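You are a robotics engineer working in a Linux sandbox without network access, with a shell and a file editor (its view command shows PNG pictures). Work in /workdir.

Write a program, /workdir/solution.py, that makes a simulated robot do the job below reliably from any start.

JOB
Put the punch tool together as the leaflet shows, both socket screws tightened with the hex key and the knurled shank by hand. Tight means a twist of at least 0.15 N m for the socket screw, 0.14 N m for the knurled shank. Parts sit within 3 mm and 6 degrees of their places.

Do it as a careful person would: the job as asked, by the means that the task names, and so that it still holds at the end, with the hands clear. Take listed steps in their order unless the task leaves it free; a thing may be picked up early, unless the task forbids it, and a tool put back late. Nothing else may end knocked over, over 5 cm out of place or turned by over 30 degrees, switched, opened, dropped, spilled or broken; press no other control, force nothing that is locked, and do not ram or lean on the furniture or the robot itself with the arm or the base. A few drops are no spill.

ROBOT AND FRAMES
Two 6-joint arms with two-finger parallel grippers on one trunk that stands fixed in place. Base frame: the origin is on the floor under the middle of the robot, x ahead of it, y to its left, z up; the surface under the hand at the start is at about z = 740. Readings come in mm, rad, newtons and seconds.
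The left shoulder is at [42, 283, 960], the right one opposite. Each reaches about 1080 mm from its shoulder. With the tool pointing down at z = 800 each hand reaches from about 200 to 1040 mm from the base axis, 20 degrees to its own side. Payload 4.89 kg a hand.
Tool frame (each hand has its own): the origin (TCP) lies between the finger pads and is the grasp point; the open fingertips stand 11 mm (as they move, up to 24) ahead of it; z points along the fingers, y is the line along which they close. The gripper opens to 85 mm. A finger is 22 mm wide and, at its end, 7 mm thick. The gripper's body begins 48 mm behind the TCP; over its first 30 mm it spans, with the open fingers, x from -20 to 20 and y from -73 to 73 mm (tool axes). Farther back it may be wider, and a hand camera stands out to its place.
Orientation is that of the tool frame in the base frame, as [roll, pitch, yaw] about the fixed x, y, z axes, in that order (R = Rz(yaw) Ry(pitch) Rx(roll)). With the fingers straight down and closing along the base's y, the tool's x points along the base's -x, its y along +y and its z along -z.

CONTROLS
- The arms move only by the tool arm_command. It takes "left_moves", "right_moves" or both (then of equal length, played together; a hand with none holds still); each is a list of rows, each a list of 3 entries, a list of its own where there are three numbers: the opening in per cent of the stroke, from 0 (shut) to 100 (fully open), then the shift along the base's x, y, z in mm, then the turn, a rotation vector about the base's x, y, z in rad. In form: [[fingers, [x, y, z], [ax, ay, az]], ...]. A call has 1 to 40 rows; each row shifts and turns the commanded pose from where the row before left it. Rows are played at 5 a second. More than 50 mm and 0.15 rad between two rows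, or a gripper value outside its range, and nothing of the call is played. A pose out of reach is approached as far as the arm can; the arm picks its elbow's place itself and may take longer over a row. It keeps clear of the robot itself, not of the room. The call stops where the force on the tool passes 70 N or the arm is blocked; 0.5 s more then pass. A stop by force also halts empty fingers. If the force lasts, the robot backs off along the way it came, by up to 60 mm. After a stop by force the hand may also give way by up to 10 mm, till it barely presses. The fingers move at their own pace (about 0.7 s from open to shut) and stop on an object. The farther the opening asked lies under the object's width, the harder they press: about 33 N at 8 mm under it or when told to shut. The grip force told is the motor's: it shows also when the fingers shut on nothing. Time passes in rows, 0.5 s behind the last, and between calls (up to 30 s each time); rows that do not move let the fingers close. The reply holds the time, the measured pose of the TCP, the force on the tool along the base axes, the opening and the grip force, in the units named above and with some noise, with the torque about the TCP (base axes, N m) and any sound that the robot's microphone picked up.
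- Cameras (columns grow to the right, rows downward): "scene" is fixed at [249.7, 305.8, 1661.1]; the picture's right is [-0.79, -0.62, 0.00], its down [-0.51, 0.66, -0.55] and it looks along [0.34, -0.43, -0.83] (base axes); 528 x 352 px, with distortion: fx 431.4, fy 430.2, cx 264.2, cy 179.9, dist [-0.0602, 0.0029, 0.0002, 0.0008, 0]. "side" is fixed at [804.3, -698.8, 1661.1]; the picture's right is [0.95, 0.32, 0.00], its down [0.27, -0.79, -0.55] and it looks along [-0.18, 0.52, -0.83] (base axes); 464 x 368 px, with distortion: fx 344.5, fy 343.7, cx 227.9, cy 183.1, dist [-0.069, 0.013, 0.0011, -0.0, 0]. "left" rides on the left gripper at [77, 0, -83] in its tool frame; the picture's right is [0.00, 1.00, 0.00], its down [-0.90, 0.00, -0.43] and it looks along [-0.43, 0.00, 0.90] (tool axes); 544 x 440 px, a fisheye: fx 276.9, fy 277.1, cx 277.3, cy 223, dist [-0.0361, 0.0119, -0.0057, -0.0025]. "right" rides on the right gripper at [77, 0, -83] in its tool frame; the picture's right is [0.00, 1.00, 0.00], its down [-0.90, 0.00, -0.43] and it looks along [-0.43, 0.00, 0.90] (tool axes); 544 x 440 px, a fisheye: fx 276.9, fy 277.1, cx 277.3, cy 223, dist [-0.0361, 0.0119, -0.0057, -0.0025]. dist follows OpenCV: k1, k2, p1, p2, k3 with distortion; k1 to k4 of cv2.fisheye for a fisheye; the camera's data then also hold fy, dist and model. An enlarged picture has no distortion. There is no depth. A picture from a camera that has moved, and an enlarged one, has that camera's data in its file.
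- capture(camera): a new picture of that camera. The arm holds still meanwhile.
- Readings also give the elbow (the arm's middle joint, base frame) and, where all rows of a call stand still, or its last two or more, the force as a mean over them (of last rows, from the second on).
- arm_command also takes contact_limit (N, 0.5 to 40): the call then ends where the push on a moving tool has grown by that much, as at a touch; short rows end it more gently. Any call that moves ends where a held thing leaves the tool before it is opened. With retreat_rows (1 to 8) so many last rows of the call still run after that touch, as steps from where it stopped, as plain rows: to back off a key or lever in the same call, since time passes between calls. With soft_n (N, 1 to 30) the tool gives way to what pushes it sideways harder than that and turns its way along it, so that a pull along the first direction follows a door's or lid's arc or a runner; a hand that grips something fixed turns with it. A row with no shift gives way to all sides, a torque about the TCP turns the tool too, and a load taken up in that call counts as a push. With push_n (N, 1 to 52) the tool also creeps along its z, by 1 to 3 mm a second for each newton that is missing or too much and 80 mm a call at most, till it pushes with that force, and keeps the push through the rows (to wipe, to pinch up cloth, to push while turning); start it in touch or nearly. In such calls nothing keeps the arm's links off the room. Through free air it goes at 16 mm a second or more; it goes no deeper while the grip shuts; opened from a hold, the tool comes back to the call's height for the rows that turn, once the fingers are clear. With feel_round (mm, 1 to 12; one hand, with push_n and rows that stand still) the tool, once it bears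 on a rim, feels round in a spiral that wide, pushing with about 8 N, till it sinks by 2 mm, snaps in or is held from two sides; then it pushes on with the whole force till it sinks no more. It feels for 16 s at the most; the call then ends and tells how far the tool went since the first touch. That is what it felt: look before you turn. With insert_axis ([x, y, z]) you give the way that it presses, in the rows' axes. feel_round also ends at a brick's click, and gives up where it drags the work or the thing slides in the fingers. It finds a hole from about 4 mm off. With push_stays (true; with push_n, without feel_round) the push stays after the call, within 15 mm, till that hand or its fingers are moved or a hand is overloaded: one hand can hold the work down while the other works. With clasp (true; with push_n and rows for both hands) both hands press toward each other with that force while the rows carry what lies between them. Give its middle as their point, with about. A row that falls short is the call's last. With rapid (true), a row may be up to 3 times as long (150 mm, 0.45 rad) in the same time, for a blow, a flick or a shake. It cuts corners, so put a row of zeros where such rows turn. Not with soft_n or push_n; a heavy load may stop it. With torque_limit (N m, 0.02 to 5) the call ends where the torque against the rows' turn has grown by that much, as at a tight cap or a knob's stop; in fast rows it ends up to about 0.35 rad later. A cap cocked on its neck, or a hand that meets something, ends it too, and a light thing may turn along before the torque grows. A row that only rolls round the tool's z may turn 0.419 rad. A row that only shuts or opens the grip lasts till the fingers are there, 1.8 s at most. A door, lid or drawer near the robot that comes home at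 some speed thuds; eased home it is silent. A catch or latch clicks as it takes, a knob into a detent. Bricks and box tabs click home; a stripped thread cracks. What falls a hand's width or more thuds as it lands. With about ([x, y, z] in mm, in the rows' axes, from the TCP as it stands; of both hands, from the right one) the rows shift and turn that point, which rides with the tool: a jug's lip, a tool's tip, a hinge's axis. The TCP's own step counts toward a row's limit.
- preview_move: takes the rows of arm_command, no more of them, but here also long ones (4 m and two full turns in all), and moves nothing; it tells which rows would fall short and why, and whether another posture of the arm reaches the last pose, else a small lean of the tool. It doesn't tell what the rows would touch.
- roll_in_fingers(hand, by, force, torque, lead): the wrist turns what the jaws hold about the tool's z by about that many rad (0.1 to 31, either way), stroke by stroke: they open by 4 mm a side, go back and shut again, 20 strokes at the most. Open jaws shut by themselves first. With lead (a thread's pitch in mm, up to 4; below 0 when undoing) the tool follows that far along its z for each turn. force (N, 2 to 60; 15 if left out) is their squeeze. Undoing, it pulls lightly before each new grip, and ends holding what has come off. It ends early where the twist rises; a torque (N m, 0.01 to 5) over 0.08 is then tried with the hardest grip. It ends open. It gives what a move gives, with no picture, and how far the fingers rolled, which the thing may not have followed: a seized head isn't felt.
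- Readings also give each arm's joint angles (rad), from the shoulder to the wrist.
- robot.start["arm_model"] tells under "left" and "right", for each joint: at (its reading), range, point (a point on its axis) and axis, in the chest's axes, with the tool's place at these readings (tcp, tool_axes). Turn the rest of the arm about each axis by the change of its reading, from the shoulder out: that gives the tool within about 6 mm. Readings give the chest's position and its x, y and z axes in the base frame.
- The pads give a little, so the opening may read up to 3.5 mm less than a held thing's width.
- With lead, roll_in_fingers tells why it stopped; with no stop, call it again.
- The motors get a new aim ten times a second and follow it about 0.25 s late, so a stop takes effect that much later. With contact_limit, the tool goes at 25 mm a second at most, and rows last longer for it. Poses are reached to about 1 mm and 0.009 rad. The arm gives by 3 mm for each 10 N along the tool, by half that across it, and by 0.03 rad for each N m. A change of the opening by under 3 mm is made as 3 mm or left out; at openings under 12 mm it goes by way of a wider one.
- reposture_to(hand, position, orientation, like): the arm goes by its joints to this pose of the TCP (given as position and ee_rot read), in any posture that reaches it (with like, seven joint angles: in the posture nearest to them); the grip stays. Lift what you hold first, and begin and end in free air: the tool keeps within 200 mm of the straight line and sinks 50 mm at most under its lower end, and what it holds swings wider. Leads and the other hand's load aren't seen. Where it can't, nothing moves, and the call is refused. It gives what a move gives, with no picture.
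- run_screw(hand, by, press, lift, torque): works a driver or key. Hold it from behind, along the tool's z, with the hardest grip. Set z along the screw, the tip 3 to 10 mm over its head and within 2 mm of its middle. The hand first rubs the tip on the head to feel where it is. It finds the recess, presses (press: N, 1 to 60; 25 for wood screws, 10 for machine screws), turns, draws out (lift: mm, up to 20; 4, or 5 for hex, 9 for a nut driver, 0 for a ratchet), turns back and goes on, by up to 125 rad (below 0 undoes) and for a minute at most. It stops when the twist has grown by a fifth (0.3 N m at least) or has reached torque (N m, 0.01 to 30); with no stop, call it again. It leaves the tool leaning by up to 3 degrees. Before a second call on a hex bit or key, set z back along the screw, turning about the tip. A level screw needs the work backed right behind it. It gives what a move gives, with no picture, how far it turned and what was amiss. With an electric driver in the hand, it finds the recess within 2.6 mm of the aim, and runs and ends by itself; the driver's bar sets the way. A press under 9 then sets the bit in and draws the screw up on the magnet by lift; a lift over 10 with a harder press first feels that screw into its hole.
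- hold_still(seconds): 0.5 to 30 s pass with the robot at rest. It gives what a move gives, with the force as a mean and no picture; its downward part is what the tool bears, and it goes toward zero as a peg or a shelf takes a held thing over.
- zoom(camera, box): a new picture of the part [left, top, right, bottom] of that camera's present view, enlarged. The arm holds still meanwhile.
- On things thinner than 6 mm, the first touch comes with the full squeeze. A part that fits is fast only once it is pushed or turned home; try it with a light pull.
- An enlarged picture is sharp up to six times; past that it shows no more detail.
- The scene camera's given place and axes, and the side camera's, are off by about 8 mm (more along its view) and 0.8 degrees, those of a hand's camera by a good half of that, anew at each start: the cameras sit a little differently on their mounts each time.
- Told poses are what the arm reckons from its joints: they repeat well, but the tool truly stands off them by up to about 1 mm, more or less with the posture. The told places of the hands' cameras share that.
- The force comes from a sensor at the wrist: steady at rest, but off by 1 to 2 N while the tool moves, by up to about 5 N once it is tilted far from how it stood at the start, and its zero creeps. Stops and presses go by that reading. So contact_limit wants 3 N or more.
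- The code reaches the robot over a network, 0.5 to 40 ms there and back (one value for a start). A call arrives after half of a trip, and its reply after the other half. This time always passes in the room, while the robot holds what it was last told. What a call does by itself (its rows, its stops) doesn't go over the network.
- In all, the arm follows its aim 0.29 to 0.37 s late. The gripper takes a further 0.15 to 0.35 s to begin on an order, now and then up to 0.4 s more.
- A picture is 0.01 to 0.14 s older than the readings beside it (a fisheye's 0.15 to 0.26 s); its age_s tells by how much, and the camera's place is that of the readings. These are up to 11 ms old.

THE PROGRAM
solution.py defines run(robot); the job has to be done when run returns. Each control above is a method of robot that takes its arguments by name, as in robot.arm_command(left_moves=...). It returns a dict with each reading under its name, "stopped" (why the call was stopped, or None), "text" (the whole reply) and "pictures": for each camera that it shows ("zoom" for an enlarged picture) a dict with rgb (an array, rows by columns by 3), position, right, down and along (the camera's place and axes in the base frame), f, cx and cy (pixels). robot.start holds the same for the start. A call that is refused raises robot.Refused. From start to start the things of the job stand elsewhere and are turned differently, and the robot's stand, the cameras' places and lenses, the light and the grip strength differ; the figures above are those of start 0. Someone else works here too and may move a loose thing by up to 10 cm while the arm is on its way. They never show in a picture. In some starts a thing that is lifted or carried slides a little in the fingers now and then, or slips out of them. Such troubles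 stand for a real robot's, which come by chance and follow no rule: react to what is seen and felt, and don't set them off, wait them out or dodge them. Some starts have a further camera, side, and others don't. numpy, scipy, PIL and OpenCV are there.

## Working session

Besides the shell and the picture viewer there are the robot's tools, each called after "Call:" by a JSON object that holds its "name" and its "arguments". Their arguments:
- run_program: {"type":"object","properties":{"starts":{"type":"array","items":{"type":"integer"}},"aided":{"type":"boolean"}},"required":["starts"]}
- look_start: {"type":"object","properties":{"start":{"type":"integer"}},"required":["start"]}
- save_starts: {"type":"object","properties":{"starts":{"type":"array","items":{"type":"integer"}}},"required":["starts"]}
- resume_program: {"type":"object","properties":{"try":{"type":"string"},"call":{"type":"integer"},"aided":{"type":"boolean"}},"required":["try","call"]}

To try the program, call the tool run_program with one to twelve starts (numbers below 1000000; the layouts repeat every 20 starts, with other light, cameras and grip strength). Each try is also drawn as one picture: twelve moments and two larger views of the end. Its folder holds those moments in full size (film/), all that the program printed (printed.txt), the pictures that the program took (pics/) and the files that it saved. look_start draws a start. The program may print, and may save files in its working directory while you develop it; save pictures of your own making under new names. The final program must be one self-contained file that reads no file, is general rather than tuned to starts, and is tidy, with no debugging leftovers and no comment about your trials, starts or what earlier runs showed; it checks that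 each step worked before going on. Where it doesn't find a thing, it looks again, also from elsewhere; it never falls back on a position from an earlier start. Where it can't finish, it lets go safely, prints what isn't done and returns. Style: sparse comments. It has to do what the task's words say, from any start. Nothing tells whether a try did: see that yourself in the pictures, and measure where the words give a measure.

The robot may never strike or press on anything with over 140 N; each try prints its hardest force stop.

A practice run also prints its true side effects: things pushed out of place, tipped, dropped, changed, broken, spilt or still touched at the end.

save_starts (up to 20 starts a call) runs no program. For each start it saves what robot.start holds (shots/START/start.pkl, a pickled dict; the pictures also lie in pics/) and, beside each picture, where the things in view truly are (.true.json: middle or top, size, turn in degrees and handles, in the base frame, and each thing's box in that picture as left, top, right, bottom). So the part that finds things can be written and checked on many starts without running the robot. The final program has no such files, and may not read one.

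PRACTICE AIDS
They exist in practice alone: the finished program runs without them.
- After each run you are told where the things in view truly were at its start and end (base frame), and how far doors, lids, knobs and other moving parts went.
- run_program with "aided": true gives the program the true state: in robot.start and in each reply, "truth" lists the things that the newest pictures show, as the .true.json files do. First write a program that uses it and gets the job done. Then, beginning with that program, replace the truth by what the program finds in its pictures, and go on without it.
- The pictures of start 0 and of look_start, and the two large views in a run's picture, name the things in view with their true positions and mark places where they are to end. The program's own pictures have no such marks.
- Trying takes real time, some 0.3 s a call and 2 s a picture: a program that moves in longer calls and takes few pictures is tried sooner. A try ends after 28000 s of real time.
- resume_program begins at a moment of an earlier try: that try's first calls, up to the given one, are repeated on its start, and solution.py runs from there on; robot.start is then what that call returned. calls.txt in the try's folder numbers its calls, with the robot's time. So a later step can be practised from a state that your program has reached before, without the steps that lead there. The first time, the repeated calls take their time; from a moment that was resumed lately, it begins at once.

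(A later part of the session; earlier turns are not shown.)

```bash
cd /workdir && cat src/a_geometry.py src/b_parts.py
```

```text
"""Assembles the punch tool. Lengths are in mm, angles in rad, poses are 4 x 4 matrices."""
import functools
import itertools

import cv2
import numpy as np
from numpy.linalg import inv, norm
from scipy.spatial.transform import Rotation

PI = np.pi
X, Y, Z = np.eye(3)
HANDS = ('left', 'right')
TABLE = 740.0


# ---------------------------------------------------------------- geometry

def pose(place=(0, 0, 0), turn=(0, 0, 0)):
    T = np.eye(4)
    T[:3, :3] = cv2.Rodrigues(np.array(turn, float))[0]
    T[:3, 3] = place
    return T


def apply(T, points):
    return np.asarray(points, float) @ T[:3, :3].T + T[:3, 3]


def unit(v):
    return v / (norm(v, axis=-1, keepdims=True) + 1e-12)


def frame(place, z, x=X):
    """The pose with this z axis whose x axis is nearest to x."""
    z = unit(np.asarray(z, float))
    y = np.cross(z, x)
    y = unit(y if norm(y) > 1e-6 else np.cross(z, np.roll(x, 1)))
    T = pose(place)
    T[:3, :3] = np.c_[np.cross(y, z), y, z]
    return T


def downward(place, yaw=0.0):
    """The tool's pose with the fingers straight down and the camera facing that way."""
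    return frame(place, -Z, -heading(yaw))


def turn_between(A, B):
    return Rotation.from_matrix(B[:3, :3] @ A[:3, :3].T).as_rotvec()


def turned_about(point, turn):
    return pose(point, turn) @ pose(-np.asarray(point, float))


def heading(angle):
    return np.array([np.cos(angle), np.sin(angle), 0.0])


def bearing(v):
    return np.arctan2(v[1], v[0])


def angle_between(a, b):
    return np.arctan2(norm(np.cross(a, b)), a @ b)


def steps(a, b, step):
    n = max(1, int(round(abs(b - a) / step)))
    return a + (b - a) * (np.arange(n) + 0.5) / n


def between(A, B, step, turn):
    """Poses on the straight way from A to B, without A."""
    shift, spin = B[:3, 3] - A[:3, 3], turn_between(A, B)
    shares = np.linspace(0, 1, int(max(norm(shift) / step, norm(spin) / turn)) + 2)[1:]
    return [pose(k * shift) @ turned_about(A[:3, 3], k * spin) @ A for k in shares]


def densely(path, step=25.0, turn=0.2):
    return [path[0]] + [T for A, B in zip(path, path[1:]) for T in between(A, B, step, turn)]


def raised(T, by):
    return pose(Z * by) @ T


def rectangle(low, high):
    return cv2.convexHull(np.float32(list(itertools.product(*zip(low[:2], high[:2])))))


def outside(*beyond):
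    """The signed distance from a body, given how far a point lies beyond each of its faces."""
    return np.sqrt(sum(np.maximum(b, 0) ** 2 for b in beyond)) + np.minimum(functools.reduce(np.maximum, beyond), 0)


class Box:
    def __init__(self, low, high, at=None):
        self.half = (np.array(high, float) - low) / 2
        self.at = (pose() if at is None else at) @ pose(low + self.half)
        self.back = inv(self.at)

    def distance(self, points):
        p = apply(self.back, points)
        return outside(*(abs(p[..., i]) - self.half[i] for i in range(3)))

    def edges(self, eye, step):
        points, tangents = [], []
        for i, a, b in itertools.product(range(3), (-1, 1), (-1, 1)):
            along = np.eye(3)[i]
            s = steps(-self.half[i], self.half[i], 2.5 * step)[:, None]
            points.append(np.roll([0, a, b], i) * self.half + s * along)
            tangents.append(0 * s + along)
        return apply(self.at, np.vstack(points)), np.vstack(tangents) @ self.at[:3, :3].T


class Cylinder:
    """Along z. A negative chamfer flares outward, as at the mouth of a hole."""

    def __init__(self, radius, low, high, chamfer=0.0, at=None):
        self.radius, self.low, self.high, self.chamfer = radius, low, high, chamfer
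        self.half = np.array([radius, radius, (high - low) / 2])
        self.at = (pose() if at is None else at) @ pose(Z * (low + high) / 2)
        self.back = inv(self.at)

    def distance(self, points):
        p = apply(self.back, points)
        side = np.hypot(p[..., 0], p[..., 1]) - self.radius
        end = abs(p[..., 2]) - self.half[2]
        if self.chamfer < 0:
            return np.maximum(np.minimum(side, (side - end + self.chamfer) * 0.707), end - 2)
        return np.maximum(outside(side, end), (side + end + self.chamfer) * 0.707)

    def edges(self, eye, step):
        r, h, c = self.radius, self.half[2], self.chamfer
        rings = [(r - c, h), (r, h - abs(c))] if abs(c) > 0.35 else [(r - c / 2, h - abs(c) / 2)]
        t = steps(0, 2 * PI, min(0.3, step / r))
        out, along = np.c_[np.cos(t), np.sin(t), 0 * t], np.c_[-np.sin(t), np.cos(t), 0 * t]
        points = [out * radius + Z * z * side for radius, z in rings for side in (-1, 1)]
        tangents = [along] * len(points)
        e = apply(self.back, eye)
        if c >= 0 and norm(e[:2]) > r:
            s = steps(c - h, h - c, step)[:, None]
            for side in (-1, 1):
                angle = np.arctan2(e[1], e[0]) + side * np.arccos(r / norm(e[:2]))
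                points.append(r * heading(angle) + s * Z)
                tangents.append(0 * s + Z)
        return apply(self.at, np.vstack(points)), np.vstack(tangents) @ self.at[:3, :3].T


def hole(radius, low, high, x=0.0, y=0.0, chamfer=0.01):
    return Cylinder(radius, low, high, -chamfer, pose((x, y, 0)))


class Shape:
    def __init__(self, name, solids, holes=(), colour=None, step=None):
        self.name, self.solids, self.holes, self.colour = name, solids, list(holes), colour
        signs = np.array(list(itertools.product((-1, 1), repeat=3)))
        corners = [apply(s.at, signs * s.half) for s in solids]
        self.low, self.high = np.min(corners, (0, 1)), np.max(corners, (0, 1))
        self.middle = (self.low + self.high) / 2
        self.size, self.bounds = self.high - self.low, Box(self.low, self.high)
        self.round = all(isinstance(s, Cylinder) and s.at[2, 2] == 1 for s in solids)
        self.step = step or float(np.clip(norm(self.size) / 60, 0.8, 1.5))
        self.depths = np.r_[np.geomspace(0.5, 12, 9), np.arange(17, min(140, norm(self.size)), 7)][:, None]

    def skin(self):
        return np.vstack(self.skins)

    def skins(self):
        """Points all over the surface of each solid."""
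        found = []
        for solid in self.solids:
            step = np.clip(0.7 * solid.half.min() + 0.02 * solid.half.max(), 3, 7)
            p = np.array(list(itertools.product(*(np.linspace(-h, h, int(2 * h / step) + 2) for h in solid.half))))
            p = p[(abs(p) > solid.half - 1e-6).any(1)]
            if isinstance(solid, Cylinder):
                p[:, :2] *= solid.radius / np.maximum(solid.radius, norm(p[:, :2], axis=1, keepdims=True))
            found.append(apply(solid.at, p))
        return found

    def distance(self, points, hollow=False):
        d = np.min([s.distance(points) for s in self.solids], 0)
        for h in self.holes if hollow else ():
            d = np.maximum(d, -h.distance(points))
        return d

    def outline(self, eye):
        """Points on the edges that show from the eye, with their tangents and weights."""
        found = [s.edges(eye, self.step) for s in self.solids + self.holes]
        points, tangents = (np.vstack(v) for v in zip(*found))
        sight = unit(eye - points)
        rays = points[:, None] + sight[:, None] * self.depths
        seen = self.distance(rays, hollow=True).min(1) > -0.03
        return points[seen], tangents[seen], norm(np.cross(sight, tangents), axis=1)[seen]


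class Thing:
    def __init__(self, shape, at):
        self.shape, self.at = shape, at

    def __iter__(self):
        return iter((self.shape, self.at))

    @property
    def middle(self):
        return apply(self.at, self.shape.middle)

    @property
    def skin(self):
        return apply(self.at, self.shape.skin)

    @property
    def axes(self):
        return self.at @ pose(self.shape.middle)

    @property
    def lying(self):
        return abs(self.at[2, 2]) < 0.8

    @property
    def dots(self):
        return self.skin[::len(self.shape.skin) // 25 + 1]

    def reversed(self):
        """The same thing the other way round."""
        return Thing(self.shape, self.at @ turned_about(self.shape.middle, PI * (X if self.shape.round else Z)))

    def gap(self, points, most=30.0, hollow=False):
        """How near the points come to the thing."""
        local = apply(inv(self.at), points)
        local = local[(abs(local - self.shape.middle) < self.shape.size / 2 + max(most, 0)).all(1)]
        return self.shape.distance(local, hollow).min(initial=most) if len(local) else most


# ---------------------------------------------------------------- the parts

def pair(radius, low, high, x, y, chamfer=0.01):
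    return [hole(radius, low, high, x, side * y, chamfer) for side in (-1, 1)]


BASE = Shape('base', [Box((-42, -105, 0), (42, 105, 28))],
             pair(8.15, 6, 28, -8, 82, 1) + pair(10.15, 14, 28, -8, 48, 1)
             + pair(4.15, 14, 28, 20, 48, 1) + pair(4.15, 14, 28, 20, 18, 1), 'grey')
DOWEL = Shape('dowel pin', [Cylinder(4, 0, 38, 1)], colour='grey')
BUTTON = Shape('die button', [Cylinder(10, 0, 24, 1)], [hole(4.5, 0, 24)], 'grey')
STRIPPER = Shape('stripper plate', [Box((-27, -62, 13), (27, 62, 19)), Box((3, -62, 0), (27, 62, 13))],
                 pair(5, 13, 19, -13, 48) + pair(4.3, 0, 19, 15, 48) + pair(4.3, 0, 19, 15, 18), 'grey')
SCREW = Shape('socket screw', [Cylinder(3.9, 0, 27, 0.3), Cylinder(6.5, 27, 35, 0.3)], [hole(3.2, 31, 35)], 'grey')
PILLAR = Shape('guide pillar', [Cylinder(8, 0, 110, 2)], colour='grey')
SPRING = Shape('die spring', [Cylinder(12.8, 0, 41)], [hole(8.75, 0, 41)], 'red')
BUSH = Shape('guide bush', [Cylinder(14, 0, 4, 0.5), Cylinder(11, 3, 24, 0.5)], [hole(8.2, 0, 24, chamfer=0.5)], 'gold')
BAR = Shape('punch bar', [Box((-15, -100, 0), (15, 100, 12))],
            pair(11.2, 0, 12, 0, 82, 1) + pair(4.5, 0, 12, 0, 48, 1), 'grey')
PUNCH = Shape('round punch', [Cylinder(4, 0, 42), Cylinder(7, 42, 50, 0.5)], colour='gold')
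HEAD = Shape('head plate', [Box((-15, -100, 0), (15, 100, 7)), Cylinder(4.9, 6, 19, 1)], pair(8.7, 0, 7, 0, 82), 'blue')
SHANK = Shape('knurled shank', [Cylinder(13.5, 0, 13, 0.3), Cylinder(13.4, 2, 36.3, 2)], colour='grey')
RACK = Shape('rack', [Box((-45, -100, 0), (45, 100, 32)), Box((-45, -118, 0), (45, 118, 12))],
             [hole(5.2, 14, 32, x, y) for x in (-25, 25) for y in (-75, -25, 25, 75) if min(x, y) < 0]
             + [hole(9.2, 14, 32, 25, y) for y in (25, 75)])
TRESTLE = Shape('trestle', [Box((-58, -82, 0), (58, 82, 12))]
                + [Box((-46, y - 4.5, 0), (46, y + 4.5, 20)) for y in (-62, 62)])
STAND = Shape('key stand', [Box((-14, -14, 0), (14, 14, 56)), Box((-25, -30, 0), (25, 30, 12))], [hole(5.5, 14, 56)])
BLADE = Shape('blade', [Box((-2.95, -1.7, 0), (2.95, 1.7, 125), pose(turn=Z * k * PI / 3)) for k in range(3)], step=0.4)
KEY = Shape('hex key', [Cylinder(3.3, 0, 130), Cylinder(9, -42.3, 42.3, 2, pose(Z * 130, Y * PI / 2))], colour='gold')
MARGIN = Shape('lower margin of the leaflet', [Box((0, -210, 0), (30, 210, 1))], colour='grey')
SHEET = Shape('sheet', [Box((0, -210, 0), (1, 210, 297), pose(turn=Y * 0.47))])
LEAFLET = Shape('leaflet', [Box((-4, y - 36, 0), (20, y + 36, 305), pose(turn=Y * 0.47))
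                            for y in steps(-216, 216, 72)], colour='grey')

# In the leaflet's order: the part, where its foot sits on the base, and how far above that it starts to enter.
STEPS = [(shape, (x, side * y, z), entry) for shape, x, y, z, entry in (
    (DOWEL, 20, 48, 14, 14), (BUTTON, -8, 48, 14, 14), (STRIPPER, 5, 0, 28, 24), (SCREW, 20, 18, 27.5, 19.5),
    (PILLAR, -8, 82, 5, 23), (SPRING, -8, 82, 28, 87), (BUSH, -8, 82, 69, 46), (BAR, -8, 0, 73, 42),
    (PUNCH, -8, 48, 43, 42), (HEAD, -8, 0, 93, 22), (SHANK, -8, 0, 105, 7)) for side in ((-1, 1) if y else (0,))]
KIT = [shape for shape, _, _ in STEPS] + [KEY]
PRESS_FITS = (DOWEL, BUTTON, BAR)
THREAD = {SCREW: 7.5, SHANK: 5.0}
HOLE_FLOOR = 14

# The width between the pads, the height of the fingertips in a straight grip, and that of a slanted grip.
GRIPS = {DOWEL: (8, 24, 31), BUTTON: (20, 15.5, 22), STRIPPER: (54, 3, 14.5), SCREW: (13, 28, 31), PILLAR: (16, 82, 65),
         SPRING: (25, 24, 28), BUSH: (22, 9, 21), BAR: (30, -4, 1.5), PUNCH: (14, 42.5, 46), HEAD: (30, -4, 1.5),
         SHANK: (27, 17, 24), KEY: (18, 106, 100)}


def fingertip(opening):
    """How far the fingertips stand ahead of the TCP."""
    return np.sqrt(57 ** 2 - (opening / 2 - 5) ** 2) - 32.8


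@functools.cache
def gripper(opening):
    """Its first four solids are the fingers' ends."""
    h, t = opening / 2, fingertip(opening)
    finger = [((-11, h, t - 38), (11, h + 7, t)), ((-7.5, h + 7, t - 40), (7.5, h + 13, t - 6)),
              ((-15, h, t - 46), (15, h + 20, t - 38)), ((-16, h - 2, t - 60), (16, h + 33, t - 46)),
              ((-20, 0.6 * h, t - 76), (20, min(76, h + 46), t - 60)),
              ((-20, 0, -103), (20, min(76, h + 63), min(-50, t - 74)))]
    solids = [Box(low, high, pose(turn=Z * side)) for low, high in finger for side in (0, PI)]
    return Shape('gripper', solids + [Box((-20, -30, -70), (20, 30, -48)), Cylinder(39, -215, -103),
                                      Box((-58, -17, -126), (-33, 17, -86)), Box((62, -18, -122), (92, 18, -85)),
                                      Box((36, -18, -130), (101, 18, -102))])
```

```bash
cd /workdir && cat src/c_vision.py src/d_survey.py
```

```text
# ---------------------------------------------------------------- pictures

VIVID = ('gold', 'red')


def sample(image, pixels):
    flat = pixels.reshape(-1, pixels.shape[-2], 2).astype(np.float32)
    values = cv2.remap(image, flat, None, cv2.INTER_LINEAR)
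    return values.reshape(pixels.shape[:-1] + image.shape[2:])


def blur(image, sigma):
    return cv2.GaussianBlur(image, (0, 0), sigma)


def doubled(normals):
    """Directions at twice their angle, so that light-to-dark equals dark-to-light."""
    a, b = normals[..., 0], normals[..., 1]
    return np.stack([a * a - b * b, 2 * a * b], -1)


def chroma(image):
    """Red over green and green over blue, as logarithms: shadows hardly change them."""
    return -np.diff(np.log(image.astype(np.float32) + 5), axis=-1)


def edge_field(rgb, sigma):
    """At each pixel the edge's direction (doubled) times a strength that saturates at 1."""
    image = blur(rgb.astype(np.float32), sigma)
    level = 8 * (blur(image, 8) + 15)
    mix = np.float32([[1 / 3, 1 / 3, 1 / 3], [0.9, 0, -0.9], [0.4, -0.8, 0.4]])
    gx, gy = (cv2.transform(cv2.Sobel(image, -1, *d) / level, mix) for d in ((1, 0), (0, 1)))
    xx, yy, xy = (gx * gx).sum(2), (gy * gy).sum(2), (gx * gy).sum(2)
    size = np.sqrt(xx + yy)
    return np.dstack([xx - yy, 2 * xy]) / (size * (size + 0.025) + 4e-4)[..., None]


def tint(colour, off_wood):
    """From 0 to 1, how well a chroma, taken relative to the bench's wood, suits a colour."""
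    a, b = off_wood[..., 0], off_wood[..., 1]
    rules = {'grey': lambda: np.minimum(-(a + b) / 0.28 - 0.15, 3.5 + (a + b) / 0.25),
             'blue': lambda: -(a + b) / 0.4 - 1.4,
             'red': lambda: (a - np.maximum(b, 0)) / 0.3 - 0.2,
             'gold': lambda: b / 0.3 - 0.25,
             'wood': lambda: 1.5 - abs(a + b) / 0.15}
    return np.clip(rules[colour](), 0, 1)


class Calibration:
    """What is measured about one hand: its camera's offset, its own, and how wood looks to it."""

    def __init__(self):
        self.mount, self.bias, self.wood = np.zeros(6), np.zeros(3), None


class View:
    """A picture from a hand camera; the screens are what stood in front of it."""

    def __init__(self, picture, calibration, screens=()):
        self.rgb = np.asarray(picture['rgb'])
        self.told = pose(picture['position'])
        axes = np.c_[picture['right'], picture['down'], picture['along']]
        self.told[:3, :3] = Rotation.from_matrix(axes).as_matrix()
        self.focal = np.array([picture['f'], picture.get('fy', picture['f'])], float)
        self.centre = np.array([picture['cx'], picture['cy']], float)
        self.fisheye = picture['dist'] if picture.get('model') == 'fisheye' else None
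        self.calibration, self.screens, self.fields = calibration, list(screens), {}

    @property
    def camera(self):
        return pose(self.calibration.bias) @ self.told @ pose(*self.calibration.mount.reshape(2, 3))

    @property
    def eye(self):
        return self.camera[:3, 3]

    def project(self, points):
        p = apply(inv(self.camera), points)
        if self.fisheye is None:
            return p[..., :2] / np.maximum(p[..., 2:], 1) * self.focal + self.centre
        r = norm(p[..., :2], axis=-1, keepdims=True) + 1e-9
        t = np.minimum(np.arctan2(r, p[..., 2:]), 1.4)
        bent = t * np.polyval([*self.fisheye[::-1], 1], t * t)
        return p[..., :2] / r * bent * self.focal + self.centre

    def scale(self, point):
        """Pixels for each mm at that point."""
        side = unit(np.cross(point - self.eye, self.camera[:3, 1]))
        return norm(self.project(point + side) - self.project(point))

    def shows(self, points, others=()):
        pixels = self.project(points)
        seen = ((pixels > 3) & (pixels < np.array(self.rgb.shape[1::-1]) - 4)).all(-1)
        along = 1 + np.linspace(0, 1, 60)[:, None] ** 1.3 * (norm(self.eye - points, axis=1)[:, None, None] - 45)
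        rays = points[:, None] + unit(self.eye - points)[:, None] * along
        middle, width = rays.mean(0), norm(points - points.mean(0), axis=1).max() + 3
        for shape, at in itertools.chain(self.screens, others):
            back = inv(at)
            if shape.bounds.distance(apply(back, middle)).min() < width:
                near = shape.distance(apply(back, middle)) < width
                seen &= shape.distance(apply(back, rays[:, near]), hollow=True).min(1, initial=1) > -0.3
        return seen

    def covered(self, things, rim):
        mask = np.zeros(self.rgb.shape[:2], np.uint8)
        for shape, at in things:
            for skin in shape.skins:
                sight = apply(inv(self.camera) @ at, skin)
                points = apply(at, skin[sight[:, 2] > np.maximum(25, 0.5 * norm(sight, axis=1))])
                if len(points):
                    hull = cv2.convexHull(np.round(self.project(points)).astype(np.int32))
                    cv2.polylines(cv2.fillConvexPoly(mask, hull, 1), [hull], True, 1, rim)
        return mask > 0

    def uncovered(self, things=()):
        """For a whole view: 1 where it shows neither the gripper nor any of the things."""
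        free = np.zeros(self.rgb.shape[:2], np.float32)
        cv2.circle(free, tuple(self.centre.astype(int).tolist()), int(0.9 * self.focal[0]), 1, -1)
        if things:
            colour = chroma(self.rgb) - self.calibration.wood
            vivid = cv2.dilate(blur(sum(tint(c, colour) for c in VIVID), 1), np.ones((15, 15))) > 0.85
            free *= (vivid | ~self.covered(things, 3)) & ~self.covered([t for t in things if t.shape.colour in VIVID], 3)
        return free * ~self.covered(self.screens, 11)

    def field(self, sigma=0.0):
        """The edge field, smoothed by sigma pixels."""
        if 0 not in self.fields:
            self.fields[0] = edge_field(self.rgb, 1.0 if self.fisheye is None else 0.6)
        key = round(2 * sigma) / 2
        if key not in self.fields:
            self.fields[key] = blur(self.fields[0], key)
        return self.fields[key]

    def near(self, radius):
        """For each of eight directions, the clearest edge within about that many pixels."""
        key = 'near', int(np.clip(radius, 0, 20))
        if key not in self.fields:
            turns = np.arange(8) * PI / 4
            along = self.field() @ np.float32([np.cos(turns), np.sin(turns)])
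            along = np.maximum(2 * along - norm(self.field(), axis=2, keepdims=True), 0)
            widened = cv2.dilate((255 * along).astype(np.uint8), np.ones((2 * key[1] + 1,) * 2))
            self.fields[key] = blur(widened, 0.3 + key[1] / 2)
        return self.fields[key]

    def edges(self, shape, at, others):
        """The shape's edges that show: points and tangents in its own frame, and weights."""
        local, tangents, weights = shape.outline(apply(inv(at), self.eye))
        seen = self.shows(apply(at, local), others) if len(local) else []
        return local[seen], tangents[seen], weights[seen]

    def support(self, poses, local, tangents, weights, radius):
        """For each pose, the weight of those edges that have a match within the radius."""
        some = slice(None, None, len(local) // 110 + 1)
        pixels, ahead = (self.project(p[some] @ poses[:, :3, :3].transpose(0, 2, 1) + poses[:, None, :3, 3])
                         for p in (local, local + 0.1 * tangents))
        du, dv = np.moveaxis(ahead - pixels, -1, 0)
        direction = np.round(np.arctan2(-du, dv) * 8 / PI).astype(int) % 8
        cells = np.clip(np.round(pixels), 0, np.array(self.rgb.shape[1::-1]) - 1).astype(int)
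        inside = (abs(cells - pixels) < 1).all(-1)
        return (self.near(radius)[cells[..., 1], cells[..., 0], direction] * inside) @ weights[some] * some.step / 255

    def trace(self, shape, at, others=()):
        """The shape's edges that show: points in its own frame, pixels, normals and weights."""
        local, tangents, weights = self.edges(shape, at, others)
        pixels = self.project(apply(at, local))
        along = unit(self.project(apply(at, local + 0.1 * tangents)) - pixels)
        return local, pixels, along[:, ::-1] * [1, -1], weights


def nearest_edges(view, pixels, normals, reach):
    """How far along each normal the best edge lies, and how clear it is."""
    step = max(0.5, reach / 10)
    offsets = np.arange(-20, 21) * step
    field = sample(view.field(step / 2 if step > 1 else 0), pixels[:, None] + normals[:, None] * offsets[:, None])
    answer = np.maximum((field * doubled(normals)[:, None]).sum(-1), 0)
    a, b, c = answer[:, :-2], answer[:, 1:-1], answer[:, 2:]
    worth = b * (b >= a) * (b > c) * np.exp(-0.5 * (offsets[1:-1] / reach) ** 2)
    best = np.arange(len(pixels)), worth.argmax(1)
    fine = (a[best] - c[best]) / (2 * (a[best] - 2 * b[best] + c[best]) - 1e-9)
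    return offsets[1:-1][best[1]] + step * np.clip(fine, -1, 1), worth[best]


def refine(shape, start, views, spread, reach=2.0, others=(), axes=None, mount=None, slack=0.25):
    """Fits a pose to the edges in the views; returns it with the share of edges that agree.

    spread holds the expected error of start along and about the given axes. With mount,
    the camera's offset is fitted too, in place."""
    axes = pose(apply(start, shape.middle)) if axes is None else axes
    inner = inv(axes) @ start
    origin = np.zeros(6) if mount is None else mount.copy()
    sigma = np.r_[spread, [] if mount is None else [4, 4, 7, 0.012, 0.012, 0.012]]
    n = len(sigma)
    q = np.zeros(n + 2 * len(views))
    scales = [v.scale(apply(start, shape.middle)) for v in views]

    def posed(q):
        d = q[:n] * sigma
        if mount is not None:
            mount[:] = origin + d[6:]
        return axes @ pose(d[:3], d[3:6]) @ inner

    score = 0.0
    for stage in np.geomspace(reach, 0.35, 3 if reach < 3 else 5):
        traces = [v.trace(shape, posed(q), others) for v in views]
        for _ in range(4):
            H, g, agree, total = np.eye(len(q)), -q.copy(), 0.0, 10.0
            for k, (view, scale, (local, _, normals, weights)) in enumerate(zip(views, scales, traces)):
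                if len(local) < 5:
                    continue
                own = slice(n + 2 * k, n + 2 * k + 2)
                J = np.zeros((len(local), len(q)))
                nudged = [view.project(apply(posed(q + 1e-3 * e), local)) for e in np.eye(len(q))[:n]]
                pixels = view.project(apply(posed(q), local))
                J[:, :n] = ((np.array(nudged) - pixels) * normals).sum(-1).T / (1e-3 * scale)
                J[:, own] = normals * slack
                width = max(stage * scale, 1.2)
                gap, clear = nearest_edges(view, pixels + q[own] * slack * scale, normals, width)
                w = weights * clear * min(1.0, 60 / weights.sum()) / (0.8 * width / scale) ** 2
                H += J.T @ (J * w[:, None])
                g += J.T @ (w * gap / scale)
                agree, total = agree + weights @ clear, total + weights.sum()
            q += np.linalg.solve(H, g)
            score = agree / total
    return posed(q), score


def search(shape, start, views, spread, others=(), axes=None, slack=0.25):
    """As refine, but first tries thousands of poses, so that start may be far off."""
    axes = pose(apply(start, shape.middle)) if axes is None else axes
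    random = np.random.default_rng(0)
    kept, best = np.zeros((1, 6)), start
    for jitter, width, keep in ((1.2, 1.3, 60), (0.4, 0.8, 20), (0.15, 0.5, 10), (0.06, 0.3, 1)):
        tried = np.vstack([kept, random.choice(kept, 2500) + jitter * random.normal(size=(2500, 6))])
        moves = np.tile(pose(), (len(tried), 1, 1))
        moves[:, :3, 3] = (tried * spread)[:, :3]
        moves[:, :3, :3] = Rotation.from_rotvec((tried * spread)[:, 3:]).as_matrix()
        poses = axes @ moves @ inv(axes) @ start
        scores = -0.002 * (tried ** 2).sum(1)
        for view in views:
            local, tangents, weights = view.edges(shape, best, others)
            radius = width * view.scale(apply(best, shape.middle))
            scores += view.support(poses, local, tangents, weights, radius) / (weights.sum() + 20) / len(views)
        kept, best = tried[np.argsort(-scores)[:keep]], poses[scores.argmax()]
    return refine(shape, best, views, spread, 1.0, others, axes, slack=slack)


def anchor(view, things, point, screens, reach=3.0):
    """Shifts the view until the things, above all those near the point, show where they are."""
    found = []
    for shape, at in things:
        local, pixels, normals, weights = view.trace(shape, at, [t for t in things + screens if t.at is not at])
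        found.append((pixels, doubled(normals), weights / (1 + (norm(apply(at, local) - point, axis=1) / 25) ** 2)))
    pixels, directions, weights = (np.concatenate(v) for v in zip(*found))
    if len(pixels) < 20:
        return 0.0
    grid = np.moveaxis(np.indices((17, 17)) - 8, 0, -1).reshape(-1, 2)
    for step in np.array([1, 0.2]) * reach * view.scale(point) / 8:
        field = sample(view.field(max(1.0, 0.7 * step)), pixels + step * grid[:, None])
        scores = (field * directions).sum(-1) @ weights / weights.sum()
        view.centre += step * grid[scores.argmax()]
    return scores.max()


def wood_in(views):
    """The chroma of the bench, which fills most of these whole views."""
    values = np.vstack([chroma(blur(v.rgb, 1))[v.uncovered() > 0][::7] for v in views])
    warmth = values.sum(1)
    return np.median(values[warmth > np.percentile(warmth, 80) - 0.2], 0)


class Survey:
    """Joins whole views into maps of level planes, without the known things, and finds shapes in them."""

    def __init__(self, views, cell, known=()):
        self.views, self.cell, self.maps = views, cell, {}
        self.free = [v.uncovered(known) for v in views]

    def flatten(self, view, free, grid, height):
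        """The cells that the view covers, its weighted layers there, and last the weight."""
        eye = view.eye
        low, high = ((eye[:2] + side * 1.3 * (eye[2] - height) - grid[0, 0]) / self.cell for side in (-1, 1))
        part = tuple(slice(int(np.clip(a, 0, n - 9)), int(np.clip(b, 9, n))) for a, b, n in zip(low, high, grid.shape))
        spots = grid[part]
        pixels = view.project(np.dstack([spots, np.full(spots.shape[:2], height)]))
        slant = norm(spots - eye[:2], axis=2) / (eye[2] - height)
        weight = np.float32(np.maximum(2 * blur(sample(free, pixels), 2) - 1, 0) / (0.3 + slant ** 2) ** 2)
        rgb = sample(blur(view.rgb, self.cell / 3.5), pixels)
        weight[rgb[..., 1] > 235] *= 0.1
        layers = np.dstack([edge_field(rgb, 0.5), chroma(rgb) - view.calibration.wood, np.ones_like(weight)])
        return part, layers * weight[..., None]

    def at(self, height, within):
        """On a level plane: the cells' places, the edge field, the chroma relative to wood, and what is seen."""
        key = 2 * round(height / 2), within.tobytes()
        if key not in self.maps:
            low, high = within.min((0, 1)) - 60, within.max((0, 1)) + 60
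            grid = np.moveaxis(np.mgrid[low[0]:high[0]:self.cell, low[1]:high[1]:self.cell], 0, -1)
            total = np.zeros(grid.shape[:2] + (5,), np.float32)
            for view, free in zip(self.views, self.free):
                part, layers = self.flatten(view, free, grid, key[0])
                total[part] += layers
            self.maps = {key: [grid, *np.split(total / (total[..., 4:] + 0.01), [2, 4], -1)]}
        return self.maps[key]

    def top(self, within):
        """The outline of the bench's top, 25 mm in from its edges."""
        grid, _, colour, seen = self.at(TABLE, within)
        wood = (tint('wood', colour) * seen[..., 0] > 0.7).astype(np.uint8)
        wood = cv2.erode(cv2.medianBlur(wood, 5), np.ones((int(50 / self.cell) | 1,) * 2))
        _, labels, sizes, _ = cv2.connectedComponentsWithStats(wood)
        return cv2.convexHull(grid[labels == 1 + sizes[1:, cv2.CC_STAT_AREA].argmax()].astype(np.float32))

    def template(self, shape, rest, half):
        """The shape from straight above: its edges, its body against its surround, and their height."""
        back = inv(rest)
        points, tangents, weights = shape.outline(apply(back, Z * 1e5))
        points, tangents = apply(rest, points), unit((tangents @ rest[:3, :3].T)[:, :2])
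        spots = (np.moveaxis(np.indices((2 * half + 1,) * 2), 0, -1) - half) * self.cell
        top = points[:, 2].max()
        body = np.min([shape.distance(apply(back, np.dstack([spots, np.full(spots.shape[:2], z)])), not shape.round)
                       for z in top - np.arange(0.5, 20, 2)], 0) < 0
        ring = (cv2.dilate(body.astype(np.uint8), np.ones((int(13 / self.cell) | 1,) * 2)) > 0) & ~body
        lying = shape.round and abs(rest[2, 2]) < 0.7
        weights = weights * (lying | (points[:, 2] > top - 14))
        height = apply(rest, shape.middle)[2] if lying else weights @ points[:, 2] / weights.sum()
        contrast = np.float32(body / body.sum() - 0.7 * ring / ring.sum())
        return points[:, :2], tangents, weights / weights.sum(), contrast, height

    def find(self, shape, rest, within, count=1, span=2 * PI):
        """The likeliest (score, thing) of a shape that rests so, anywhere within an outline."""
        rest = pose(-apply(rest, shape.middle) * (X + Y)) @ rest
        reach = norm(apply(rest, shape.skin)[:, :2], axis=1).max()
        half = int(reach / self.cell) + 6
        points, tangents, weights, body, height = self.template(shape, rest, half)
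        grid, field, colour, _ = self.at(height, within)
        layers = np.dstack([blur(field, 0.8), tint(shape.colour, colour) if shape.colour else 0 * field[..., 0]])
        layers = cv2.copyMakeBorder(layers, *[half] * 4, cv2.BORDER_CONSTANT)
        best, best_yaw = np.zeros((2, *grid.shape[:2]))
        standing = shape.round and abs(rest[2, 2]) > 0.99
        for yaw in [0] if standing else steps(-span / 2, span / 2, 2.5 * self.cell / reach):
            R = pose(turn=Z * yaw)[:2, :2]
            kernel = np.zeros(body.shape + (3,), np.float32)
            i, j = np.round(points @ R.T / self.cell + half).astype(int).T
            np.add.at(kernel[..., :2], (i, j), doubled(tangents @ R.T) * [1, -1] * weights[:, None])
            kernel[..., 2] = cv2.warpAffine(body, cv2.getRotationMatrix2D((half, half), np.degrees(yaw), 1), body.shape)
            score = cv2.matchTemplate(layers, kernel, cv2.TM_CCORR)
            best_yaw[score > best] = yaw
            best = np.maximum(best, score)
        best *= cv2.fillConvexPoly(0 * best, ((within - grid[0, 0]) / self.cell)[..., ::-1].astype(np.int32), 1)
        found = []
        for _ in range(count):
            cell = np.unravel_index(best.argmax(), best.shape)
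            found.append((best[cell], Thing(shape, pose((*grid[cell], 0), Z * best_yaw[cell]) @ rest)))
            cv2.circle(best, (int(cell[1]), int(cell[0])), int(max(0.7 * reach, 12) / self.cell), -1, -1)
        return found


def resting(shape, floor=TABLE):
    """The ways in which a part can rest on a level surface: upright, lying, upside down."""
    upright = pose(Z * floor)
    if not shape.round:
        return [upright]
    first, last = shape.solids[0], shape.solids[-1]
    span = last.low if last.radius > first.radius else last.high - first.high * (first is not last)
    lying = pose(turn=Y * (PI / 2 - np.arctan2(last.radius - first.radius, span)))
    lying[2, 3] = floor - apply(lying, shape.skin)[:, 2].min()
    return [upright, lying, pose(Z * (floor + shape.size[2]), Y * PI)]
```

```bash
cd /workdir && cat src/e_bench.py src/f_arm.py
```

```text
# ---------------------------------------------------------------- the bench

def knurl_showing(at, views):
    """How rough the shank looks where its knurl should be."""
    total = 0.0
    for view in views:
        facing = bearing(apply(inv(at), view.eye))
        arc = [13.5 * heading(facing + turn) + 28 * Z for turn in steps(-0.9, 0.9, 0.04)]
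        total += abs(np.diff(sample(view.rgb, view.project(apply(at, arc))).sum(-1, dtype=float), 2)).mean()
    return total


class Bench:
    """What is known about the things on the bench."""
    CELL, CORNER, CELLS = 10, np.array([0, -1000]), (130, 200)

    def __init__(self):
        self.fixed, self.loose, self.fitted, self.phantoms = {}, [], [], []
        self.top = rectangle((240, -800), (1040, 660))

    @property
    def base(self):
        return self.fixed[BASE].at

    def things(self, *without):
        return [t for t in [*self.fixed.values(), *self.fitted, *self.loose] if t not in without]

    def missing(self):
        known = [t.shape for t in self.loose + self.fitted]
        return [shape for shape in dict.fromkeys(KIT) if known.count(shape) < KIT.count(shape)]

    def match(self, thing, views):
        """Fits a roughly placed thing to the whole views that show it best; returns its score."""
        others = self.things(thing)
        shown = {v: v.shows(thing.dots, others).mean() for v in sorted(views, key=lambda v: norm(v.eye - thing.middle))[:7]}
        views = sorted(shown, key=lambda v: -shown[v] * v.scale(thing.middle))[:4]
        if thing.lying:
            thing.at, score = search(*thing, views, [2.5, 2.5, 4, 0.15, 0.15, 0.01], others, thing.axes, 0.6)
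        elif thing.shape.round:
            thing.at, score = refine(*thing, views, [2, 2, 1, 0.03, 0.03, 0.01], 2.5, others, slack=0.6)
        else:
            thing.at, score = refine(*thing, views, [3, 3, 0.3, 0.002, 0.002, 0.05], 4, others, slack=0.6)
        return score * min(1.0, 0.3 + shown[views[0]])

    def locate(self, survey, shape, within, span=1.0):
        """The best (score, thing) of a fixture."""
        found = survey.find(shape, pose(Z * TABLE), within, 2, span)
        return max(((rough * self.match(thing, survey.views), thing) for rough, thing in found), key=lambda f: f[0])

    def furnish(self, views):
        """Finds the fixtures and the parts."""
        survey = Survey(views, 3)
        self.top = survey.top(self.top)
        sheet = Thing(SHEET, survey.find(MARGIN, pose(Z * TABLE), self.top, span=1.0)[0][1].at)
        if self.match(sheet, views) > 0.35:
            self.fixed[LEAFLET] = Thing(LEAFLET, sheet.at)
        score, rack = self.locate(survey, RACK, self.top)
        if score > 0.12:
            self.fixed[RACK] = rack
        self.spot_large(survey, self.top)
        for shape, carried in ((STAND, [KEY]), (TRESTLE, [BAR, HEAD])):
            places = [t.at[:3, 3] for t in self.loose if t.shape in carried and t.at[2, 3] > TABLE + 8]
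            if places and shape not in self.fixed:
                within = rectangle(np.mean(places, 0) - 12, np.mean(places, 0) + 12)
                self.fixed[shape] = self.locate(survey, shape, within, 0.3)[1]
        self.spot_small(views, self.top)

    def admit(self, guesses, least):
        """Takes the best guesses for missing parts that are not in each other's way."""
        for score, thing in sorted(guesses, key=lambda g: -g[0]):
            if any(p.shape is thing.shape and norm(p.middle - thing.middle) < 6 for p in self.phantoms):
                score *= 0.6
            if score > least and thing.shape in self.missing() and not self.clashes(thing):
                self.loose.append(thing)

    def clashes(self, thing):
        return any(t.gap(thing.skin, hollow=not t.shape.round) < -3.5 or norm(t.middle - thing.middle) < 9
                   for t in self.things())

    def guesses(self, survey, shape, rest, within, count=3):
        found = survey.find(shape, rest, within, count, PI if shape in (BAR, HEAD) else 2 * PI)
        found += [(rough, thing.reversed()) for rough, thing in found[:2] if shape is STRIPPER or shape is PUNCH and thing.lying]
        return [(rough * self.match(thing, survey.views), thing) for rough, thing in found
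                if rough > 0.4 and self.gap(thing.middle[None]) > 0]

    def spot_large(self, survey, within):
        guesses = []
        usual = [(KEY, pose(Z * HOLE_FLOOR)), (BAR, pose(Z * 20)), (HEAD, pose(Z * 20)), (STRIPPER, pose())]
        fallen = [(KEY, pose(Z * 3, X * 1.525)), (BAR, pose()), (HEAD, pose()), (STRIPPER, turned_about(3 * X, -0.409 * Y))]
        for rests, least in ((usual, 0.5), (fallen, 0.35)):
            for shape, rest in rests:
                if shape in self.missing():
                    guesses += self.guesses(survey, shape, raised(rest, TABLE), within, 2)
            self.admit(guesses, least)

    def in_rack(self, views):
        """Guesses for the parts that may stand in the rack's holes."""
        for shape, socket in itertools.product(self.missing(), RACK.holes if RACK in self.fixed else ()):
            if shape.round and 0 < socket.radius - shape.solids[0].radius < 2:
                thing = Thing(shape, self.fixed[RACK].at @ pose((*socket.at[:2, 3], HOLE_FLOOR)))
                yield 1.5 * self.match(thing, views) - 0.2, thing

    def spot_small(self, views, within):
        """Looks in the rack, on the bench's top, on the wooden fixtures, and last on the plates."""
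        guesses = list(self.in_rack(views))
        self.admit(guesses, 0.42)

        def look(floors, ways, count, under=None):
            shapes = [shape for shape in self.missing() if shape.round]
            if shapes:
                survey = Survey(views, 2, [t for t in self.things(under) if t.shape.colour or not under])
                for (floor, outline), shape, way in itertools.product(floors, shapes, ways):
                    found = self.guesses(survey, shape, resting(shape, floor)[way], outline, count)
                    doubt = 0.6 if under and under.shape.colour == shape.colour else 1
                    guesses.extend((doubt * score, thing) for score, thing in found)

        for way, least in enumerate((0.42, 0.3, 0.3)):
            look([(TABLE, within)], [way], 4)
            self.admit(guesses, least)
        flat = [t for t in self.things() if not t.shape.round and t.shape not in (LEAFLET, KEY)]
        for wooden in (True, False):
            for under in (t for t in flat if wooden == (t.shape.colour is None)):
                faces = [apply(under.at, skin) for skin in under.shape.skins]
                floors = [(face[:, 2].max(), cv2.convexHull(np.float32(face[:, :2]))) for face in faces]
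                look([f for f in floors if cv2.intersectConvexConvex(f[1], within)[0] > 0], [0, 1], 2, under)
            self.admit(guesses, 0.19)

    def spot(self, views, within):
        self.spot_large(Survey(views, 3), within)
        self.spot_small(views, within)

    def examine(self, thing, views):
        """Fits a loose part to close views; returns its score."""
        shape, others = thing.shape, self.things(thing)
        spread = [2, 2, 5, 0.12, 0.12, 0.01] if thing.lying else [2, 2, 1, 0.03, 0.03, 0.03]
        spread = spread if shape.round or shape is KEY else [2, 2, 1, 0.01, 0.01, 0.02]
        ways = [thing, thing.reversed()] if shape in (SCREW, PUNCH, BUSH, SHANK, STRIPPER) else [thing]
        fits = [search(*way, views, spread, others, thing.axes) for way in ways]
        thing.at, score = max(fits, key=lambda fit: fit[1] * (knurl_showing(fit[0], views) if shape is SHANK else 1))
        return score

    def cell(self, points):
        return tuple(np.clip((points[:, :2] - self.CORNER) / self.CELL, 0, np.array(self.CELLS) - 1).astype(int).T)

    def relief(self):
        """The height of the things over each cell."""
        heights = np.full(self.CELLS, TABLE)
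        for skin in (thing.skin for thing in self.things()):
            np.maximum.at(heights, self.cell(skin), skin[:, 2])
        return heights

    def level(self, points, poses):
        """The tool's least height at which these points of it clear everything, even a stray upright part."""
        heights = np.maximum(cv2.dilate(self.relief(), np.ones((5, 5))), TABLE + 50) + 15
        return max(T[2, 3] + (heights[self.cell(p)] - p[:, 2]).max() for T in poses for p in [apply(T, points)])

    def gap(self, points, *without, most=30.0):
        """How near the points come to the things, or to the walls behind the bench."""
        walls = (self.top.max((0, 1)) + [40, 70] - points[:, :2]).min()
        return min([walls, most] + [t.gap(points, most) for t in self.things(*without)])

    def room(self, tool, opening, *without):
        """From 0 to 2, how much room the gripper has there; below 0 where it has too little."""
        skins = gripper(round(opening)).skins
        fingers, body = apply(tool, np.vstack(skins[:4])), apply(tool, np.vstack(skins[4:]))
        near = (self.gap(fingers, *without, most=6) - 0.4) / 5.6
        if near < 0 or fingers[:, 2].min() < TABLE - 1:
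            return -1.0
        far = (min(self.gap(np.vstack([body, body[::3] + 50 * Z]), *without), body[:, 2].min() - TABLE) - 4) / 26
        return np.sqrt(near) + np.sqrt(far) if far > 0 else -1.0

    def free_spot(self, near):
        """A point of the bench's top with room around it."""
        free = cv2.fillConvexPoly(np.zeros(self.CELLS, np.uint8), np.int32((self.top - self.CORNER) / self.CELL)[..., ::-1].copy(), 1)
        room = cv2.distanceTransform(free * (self.relief() < TABLE + 1), cv2.DIST_L2, 3) * self.CELL
        spots = (np.moveaxis(np.indices(self.CELLS), 0, -1) + 0.5) * self.CELL + self.CORNER
        worth = np.minimum(room, 125) - 0.15 * norm(spots - near[:2], axis=2) - 0.3 * abs(spots[..., 0] - 520)
        return np.r_[spots[np.unravel_index(worth.argmax(), self.CELLS)], TABLE]


# ---------------------------------------------------------------- the arms

class Trouble(Exception):
    """A step has not worked."""


class Dropped(Trouble):
    """The load has left the fingers."""


class Arm:
    """One arm with its gripper and camera. The readings are shared between both arms."""

    def __init__(self, robot, side, readings):
        self.robot, self.side, self.readings = robot, side, readings
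        self.sign = 1 if side == 'left' else -1
        self.model = {k: np.array(v, float) for k, v in robot.start['arm_model'][side].items()}
        self.chest = pose(readings['chest position'])
        self.chest[:3, :3] = np.transpose(readings['chest axes'])
        self.flange = frame(self.model['tcp'], *self.model['tool_axes'][[2, 0]])
        self.calibration = Calibration()
        self.lens = View(robot.start['pictures'][side], self.calibration)
        self.camera = inv(self.tool) @ self.lens.told
        self.aim, self.asked = self.tool, 85.0
        self.held, self.gripped = None, 0.0

    def read(self, name):
        return np.array(self.readings[f'{self.side}_{name}'], float)

    @property
    def place(self):
        return self.read('position') + self.calibration.bias

    @property
    def tool(self):
        return pose(self.place, Rotation.from_euler('xyz', self.read('ee_rot')).as_rotvec())

    @property
    def force(self):
        return self.read('contact_force')

    @property
    def opening(self):
        return float(self.read('opening'))

    @property
    def load(self):
        return Thing(self.held.shape, self.tool @ self.held.at)

    def call(self, control, **arguments):
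        try:
            reply = getattr(self.robot, control)(**arguments)
        except self.robot.Refused as refusal:
            raise Trouble(f'{control} was refused: {refusal}') from None
        self.readings.update(reply)
        # The arm stops in steps of about a millimetre, so its aim is reckoned from the rows.
        miss = self.place - self.aim[:3, 3] - np.sum([row[1] for row in arguments.get(f'{self.side}_moves', ())], 0)
        self.aim = pose(-0.8 * miss * (abs(miss) < 1.2)) @ self.tool
        if self.held and self.opening < 0.85 * self.gripped - 2:
            lost, self.held = self.held, None
            raise Dropped(f'the {lost.shape.name} slipped out of the fingers')
        return reply

    def rows(self, path, step=48.0, turn=0.14, pause=0):
        """Rows that lead from the present pose through the path."""
        rows = []
        for A, B in zip([self.aim, *path], path):
            shift, spin = B[:3, 3] - A[:3, 3], turn_between(A, B)
            n = int(max(norm(shift) / step, norm(spin) / turn)) + 1
            rows += self.still(pause * bool(rows) * (n > 1)) + [[self.asked / 0.85, (shift / n).tolist(), (spin / n).tolist()]] * n
        return rows

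    def still(self, count):
        return [[self.asked / 0.85, [0, 0, 0], [0, 0, 0]]] * count

    def play(self, rows, **options):
        """Returns why the arm stopped early, if it did."""
        for first in range(0, len(rows), 40):
            stopped = self.call('arm_command', **{f'{self.side}_moves': rows[first:first + 40]}, **options)['stopped']
            if stopped:
                return stopped
        return None

    def move(self, *path, step=48.0, turn=0.14, pause=0, rest=0, **options):
        return self.play(self.rows(path, step, turn, pause) + self.still(rest), **options)

    def shift(self, by, **options):
        return self.move(pose(by) @ self.aim, **options)

    def grip(self, opening):
        self.asked = float(np.clip(opening, 0, 85))
        self.play(self.still(1))

    def is_at(self, goal):
        return norm(self.place - goal[:3, 3]) < 4 and norm(turn_between(self.tool, goal)) < 0.05

    def lens_at(self, tool):
        self.lens.told = pose(-self.calibration.bias) @ tool @ self.camera
        return self.lens

    def picture(self, point=None, radius=None):
        """The whole view, or an enlarged one of a ball about the point."""
        if point is None:
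            taken = self.call('capture', camera=self.side)['pictures'][self.side]
        else:
            lens = self.lens_at(self.tool)
            size = np.array(lens.rgb.shape[1::-1])
            half = int(np.clip(radius * lens.scale(point), 45, size.min() / 2 - 1))
            centre = np.clip(lens.project(point), half, size - half).astype(int)
            box = [*(centre - half).tolist(), *(centre + half).tolist()]
            taken = self.call('zoom', camera=self.side, box=box)['pictures']['zoom']
        return View(taken, self.calibration, [Thing(gripper(round(self.opening)), self.tool)])

    def links(self, angles):
        """Each joint's point and axis, and the tool's pose, at these joint angles."""
        T, points, axes = self.chest, [], []
        for point, axis, change in zip(self.model['point'], self.model['axis'], angles - self.model['at']):
            points.append(apply(T, point))
            axes.append(T[:3, :3] @ axis)
            T = T @ turned_about(point, axis * change)
        return np.array(points), np.array(axes), T @ self.flange

    def solve(self, goal, angles):
        """The joint angles, near those given, that put the tool at the goal; None if out of reach."""
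        for _ in range(8):
            points, axes, T = self.links(angles)
            error = np.r_[goal[:3, 3] - T[:3, 3], 300 * turn_between(T, goal)]
            if norm(error) < 2:
                low, high = self.model['range'].T
                inside = (abs(angles - (low + high) / 2) <= np.maximum((high - low) / 2 - 0.06, 1e-6)).all()
                return angles if inside and min(np.sin(angles[[3, 5]])) > 0.25 else None
            J = np.c_[np.cross(axes, T[:3, 3] - points), 300 * axes].T
            angles = angles + J.T @ np.linalg.solve(J @ J.T + 25 * np.eye(6), error)
        return None

    def follow(self, path, angles):
        """The joint angles along the path; None if the arm cannot follow it."""
        postures = [angles]
        for goal in densely([self.links(angles)[2], *path], 60, 0.35)[1:]:
            postures.append(self.solve(goal, postures[-1]))
            if postures[-1] is None:
                return None
        return postures

    def posture(self, goal):
        postures = self.follow([downward(goal[:3, 3]), raised(goal, 120), goal], self.model['at'])
        return postures and postures[-1]

    def spine(self, angles):
        """Points along the middle of the forearm and the wrist."""
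        points, _, T = self.links(angles)
        joints = [*points[3:6], points[6] - 100 * T[:3, 2], points[6] - 40 * T[:3, 2]]
        return np.vstack([np.linspace(a, b, n) for a, b, n in zip(joints, joints[1:], (9, 4, 4, 2))])

    def bulk(self, angles):
        """Balls that cover the arm and its gripper: their middles and radii."""
        spine, hand = self.spine(angles), apply(self.links(angles)[2], gripper(85).skin[::40])
        return np.vstack([spine, hand]), np.r_[np.full(len(spine), 65), np.full(len(hand), 25)]
```

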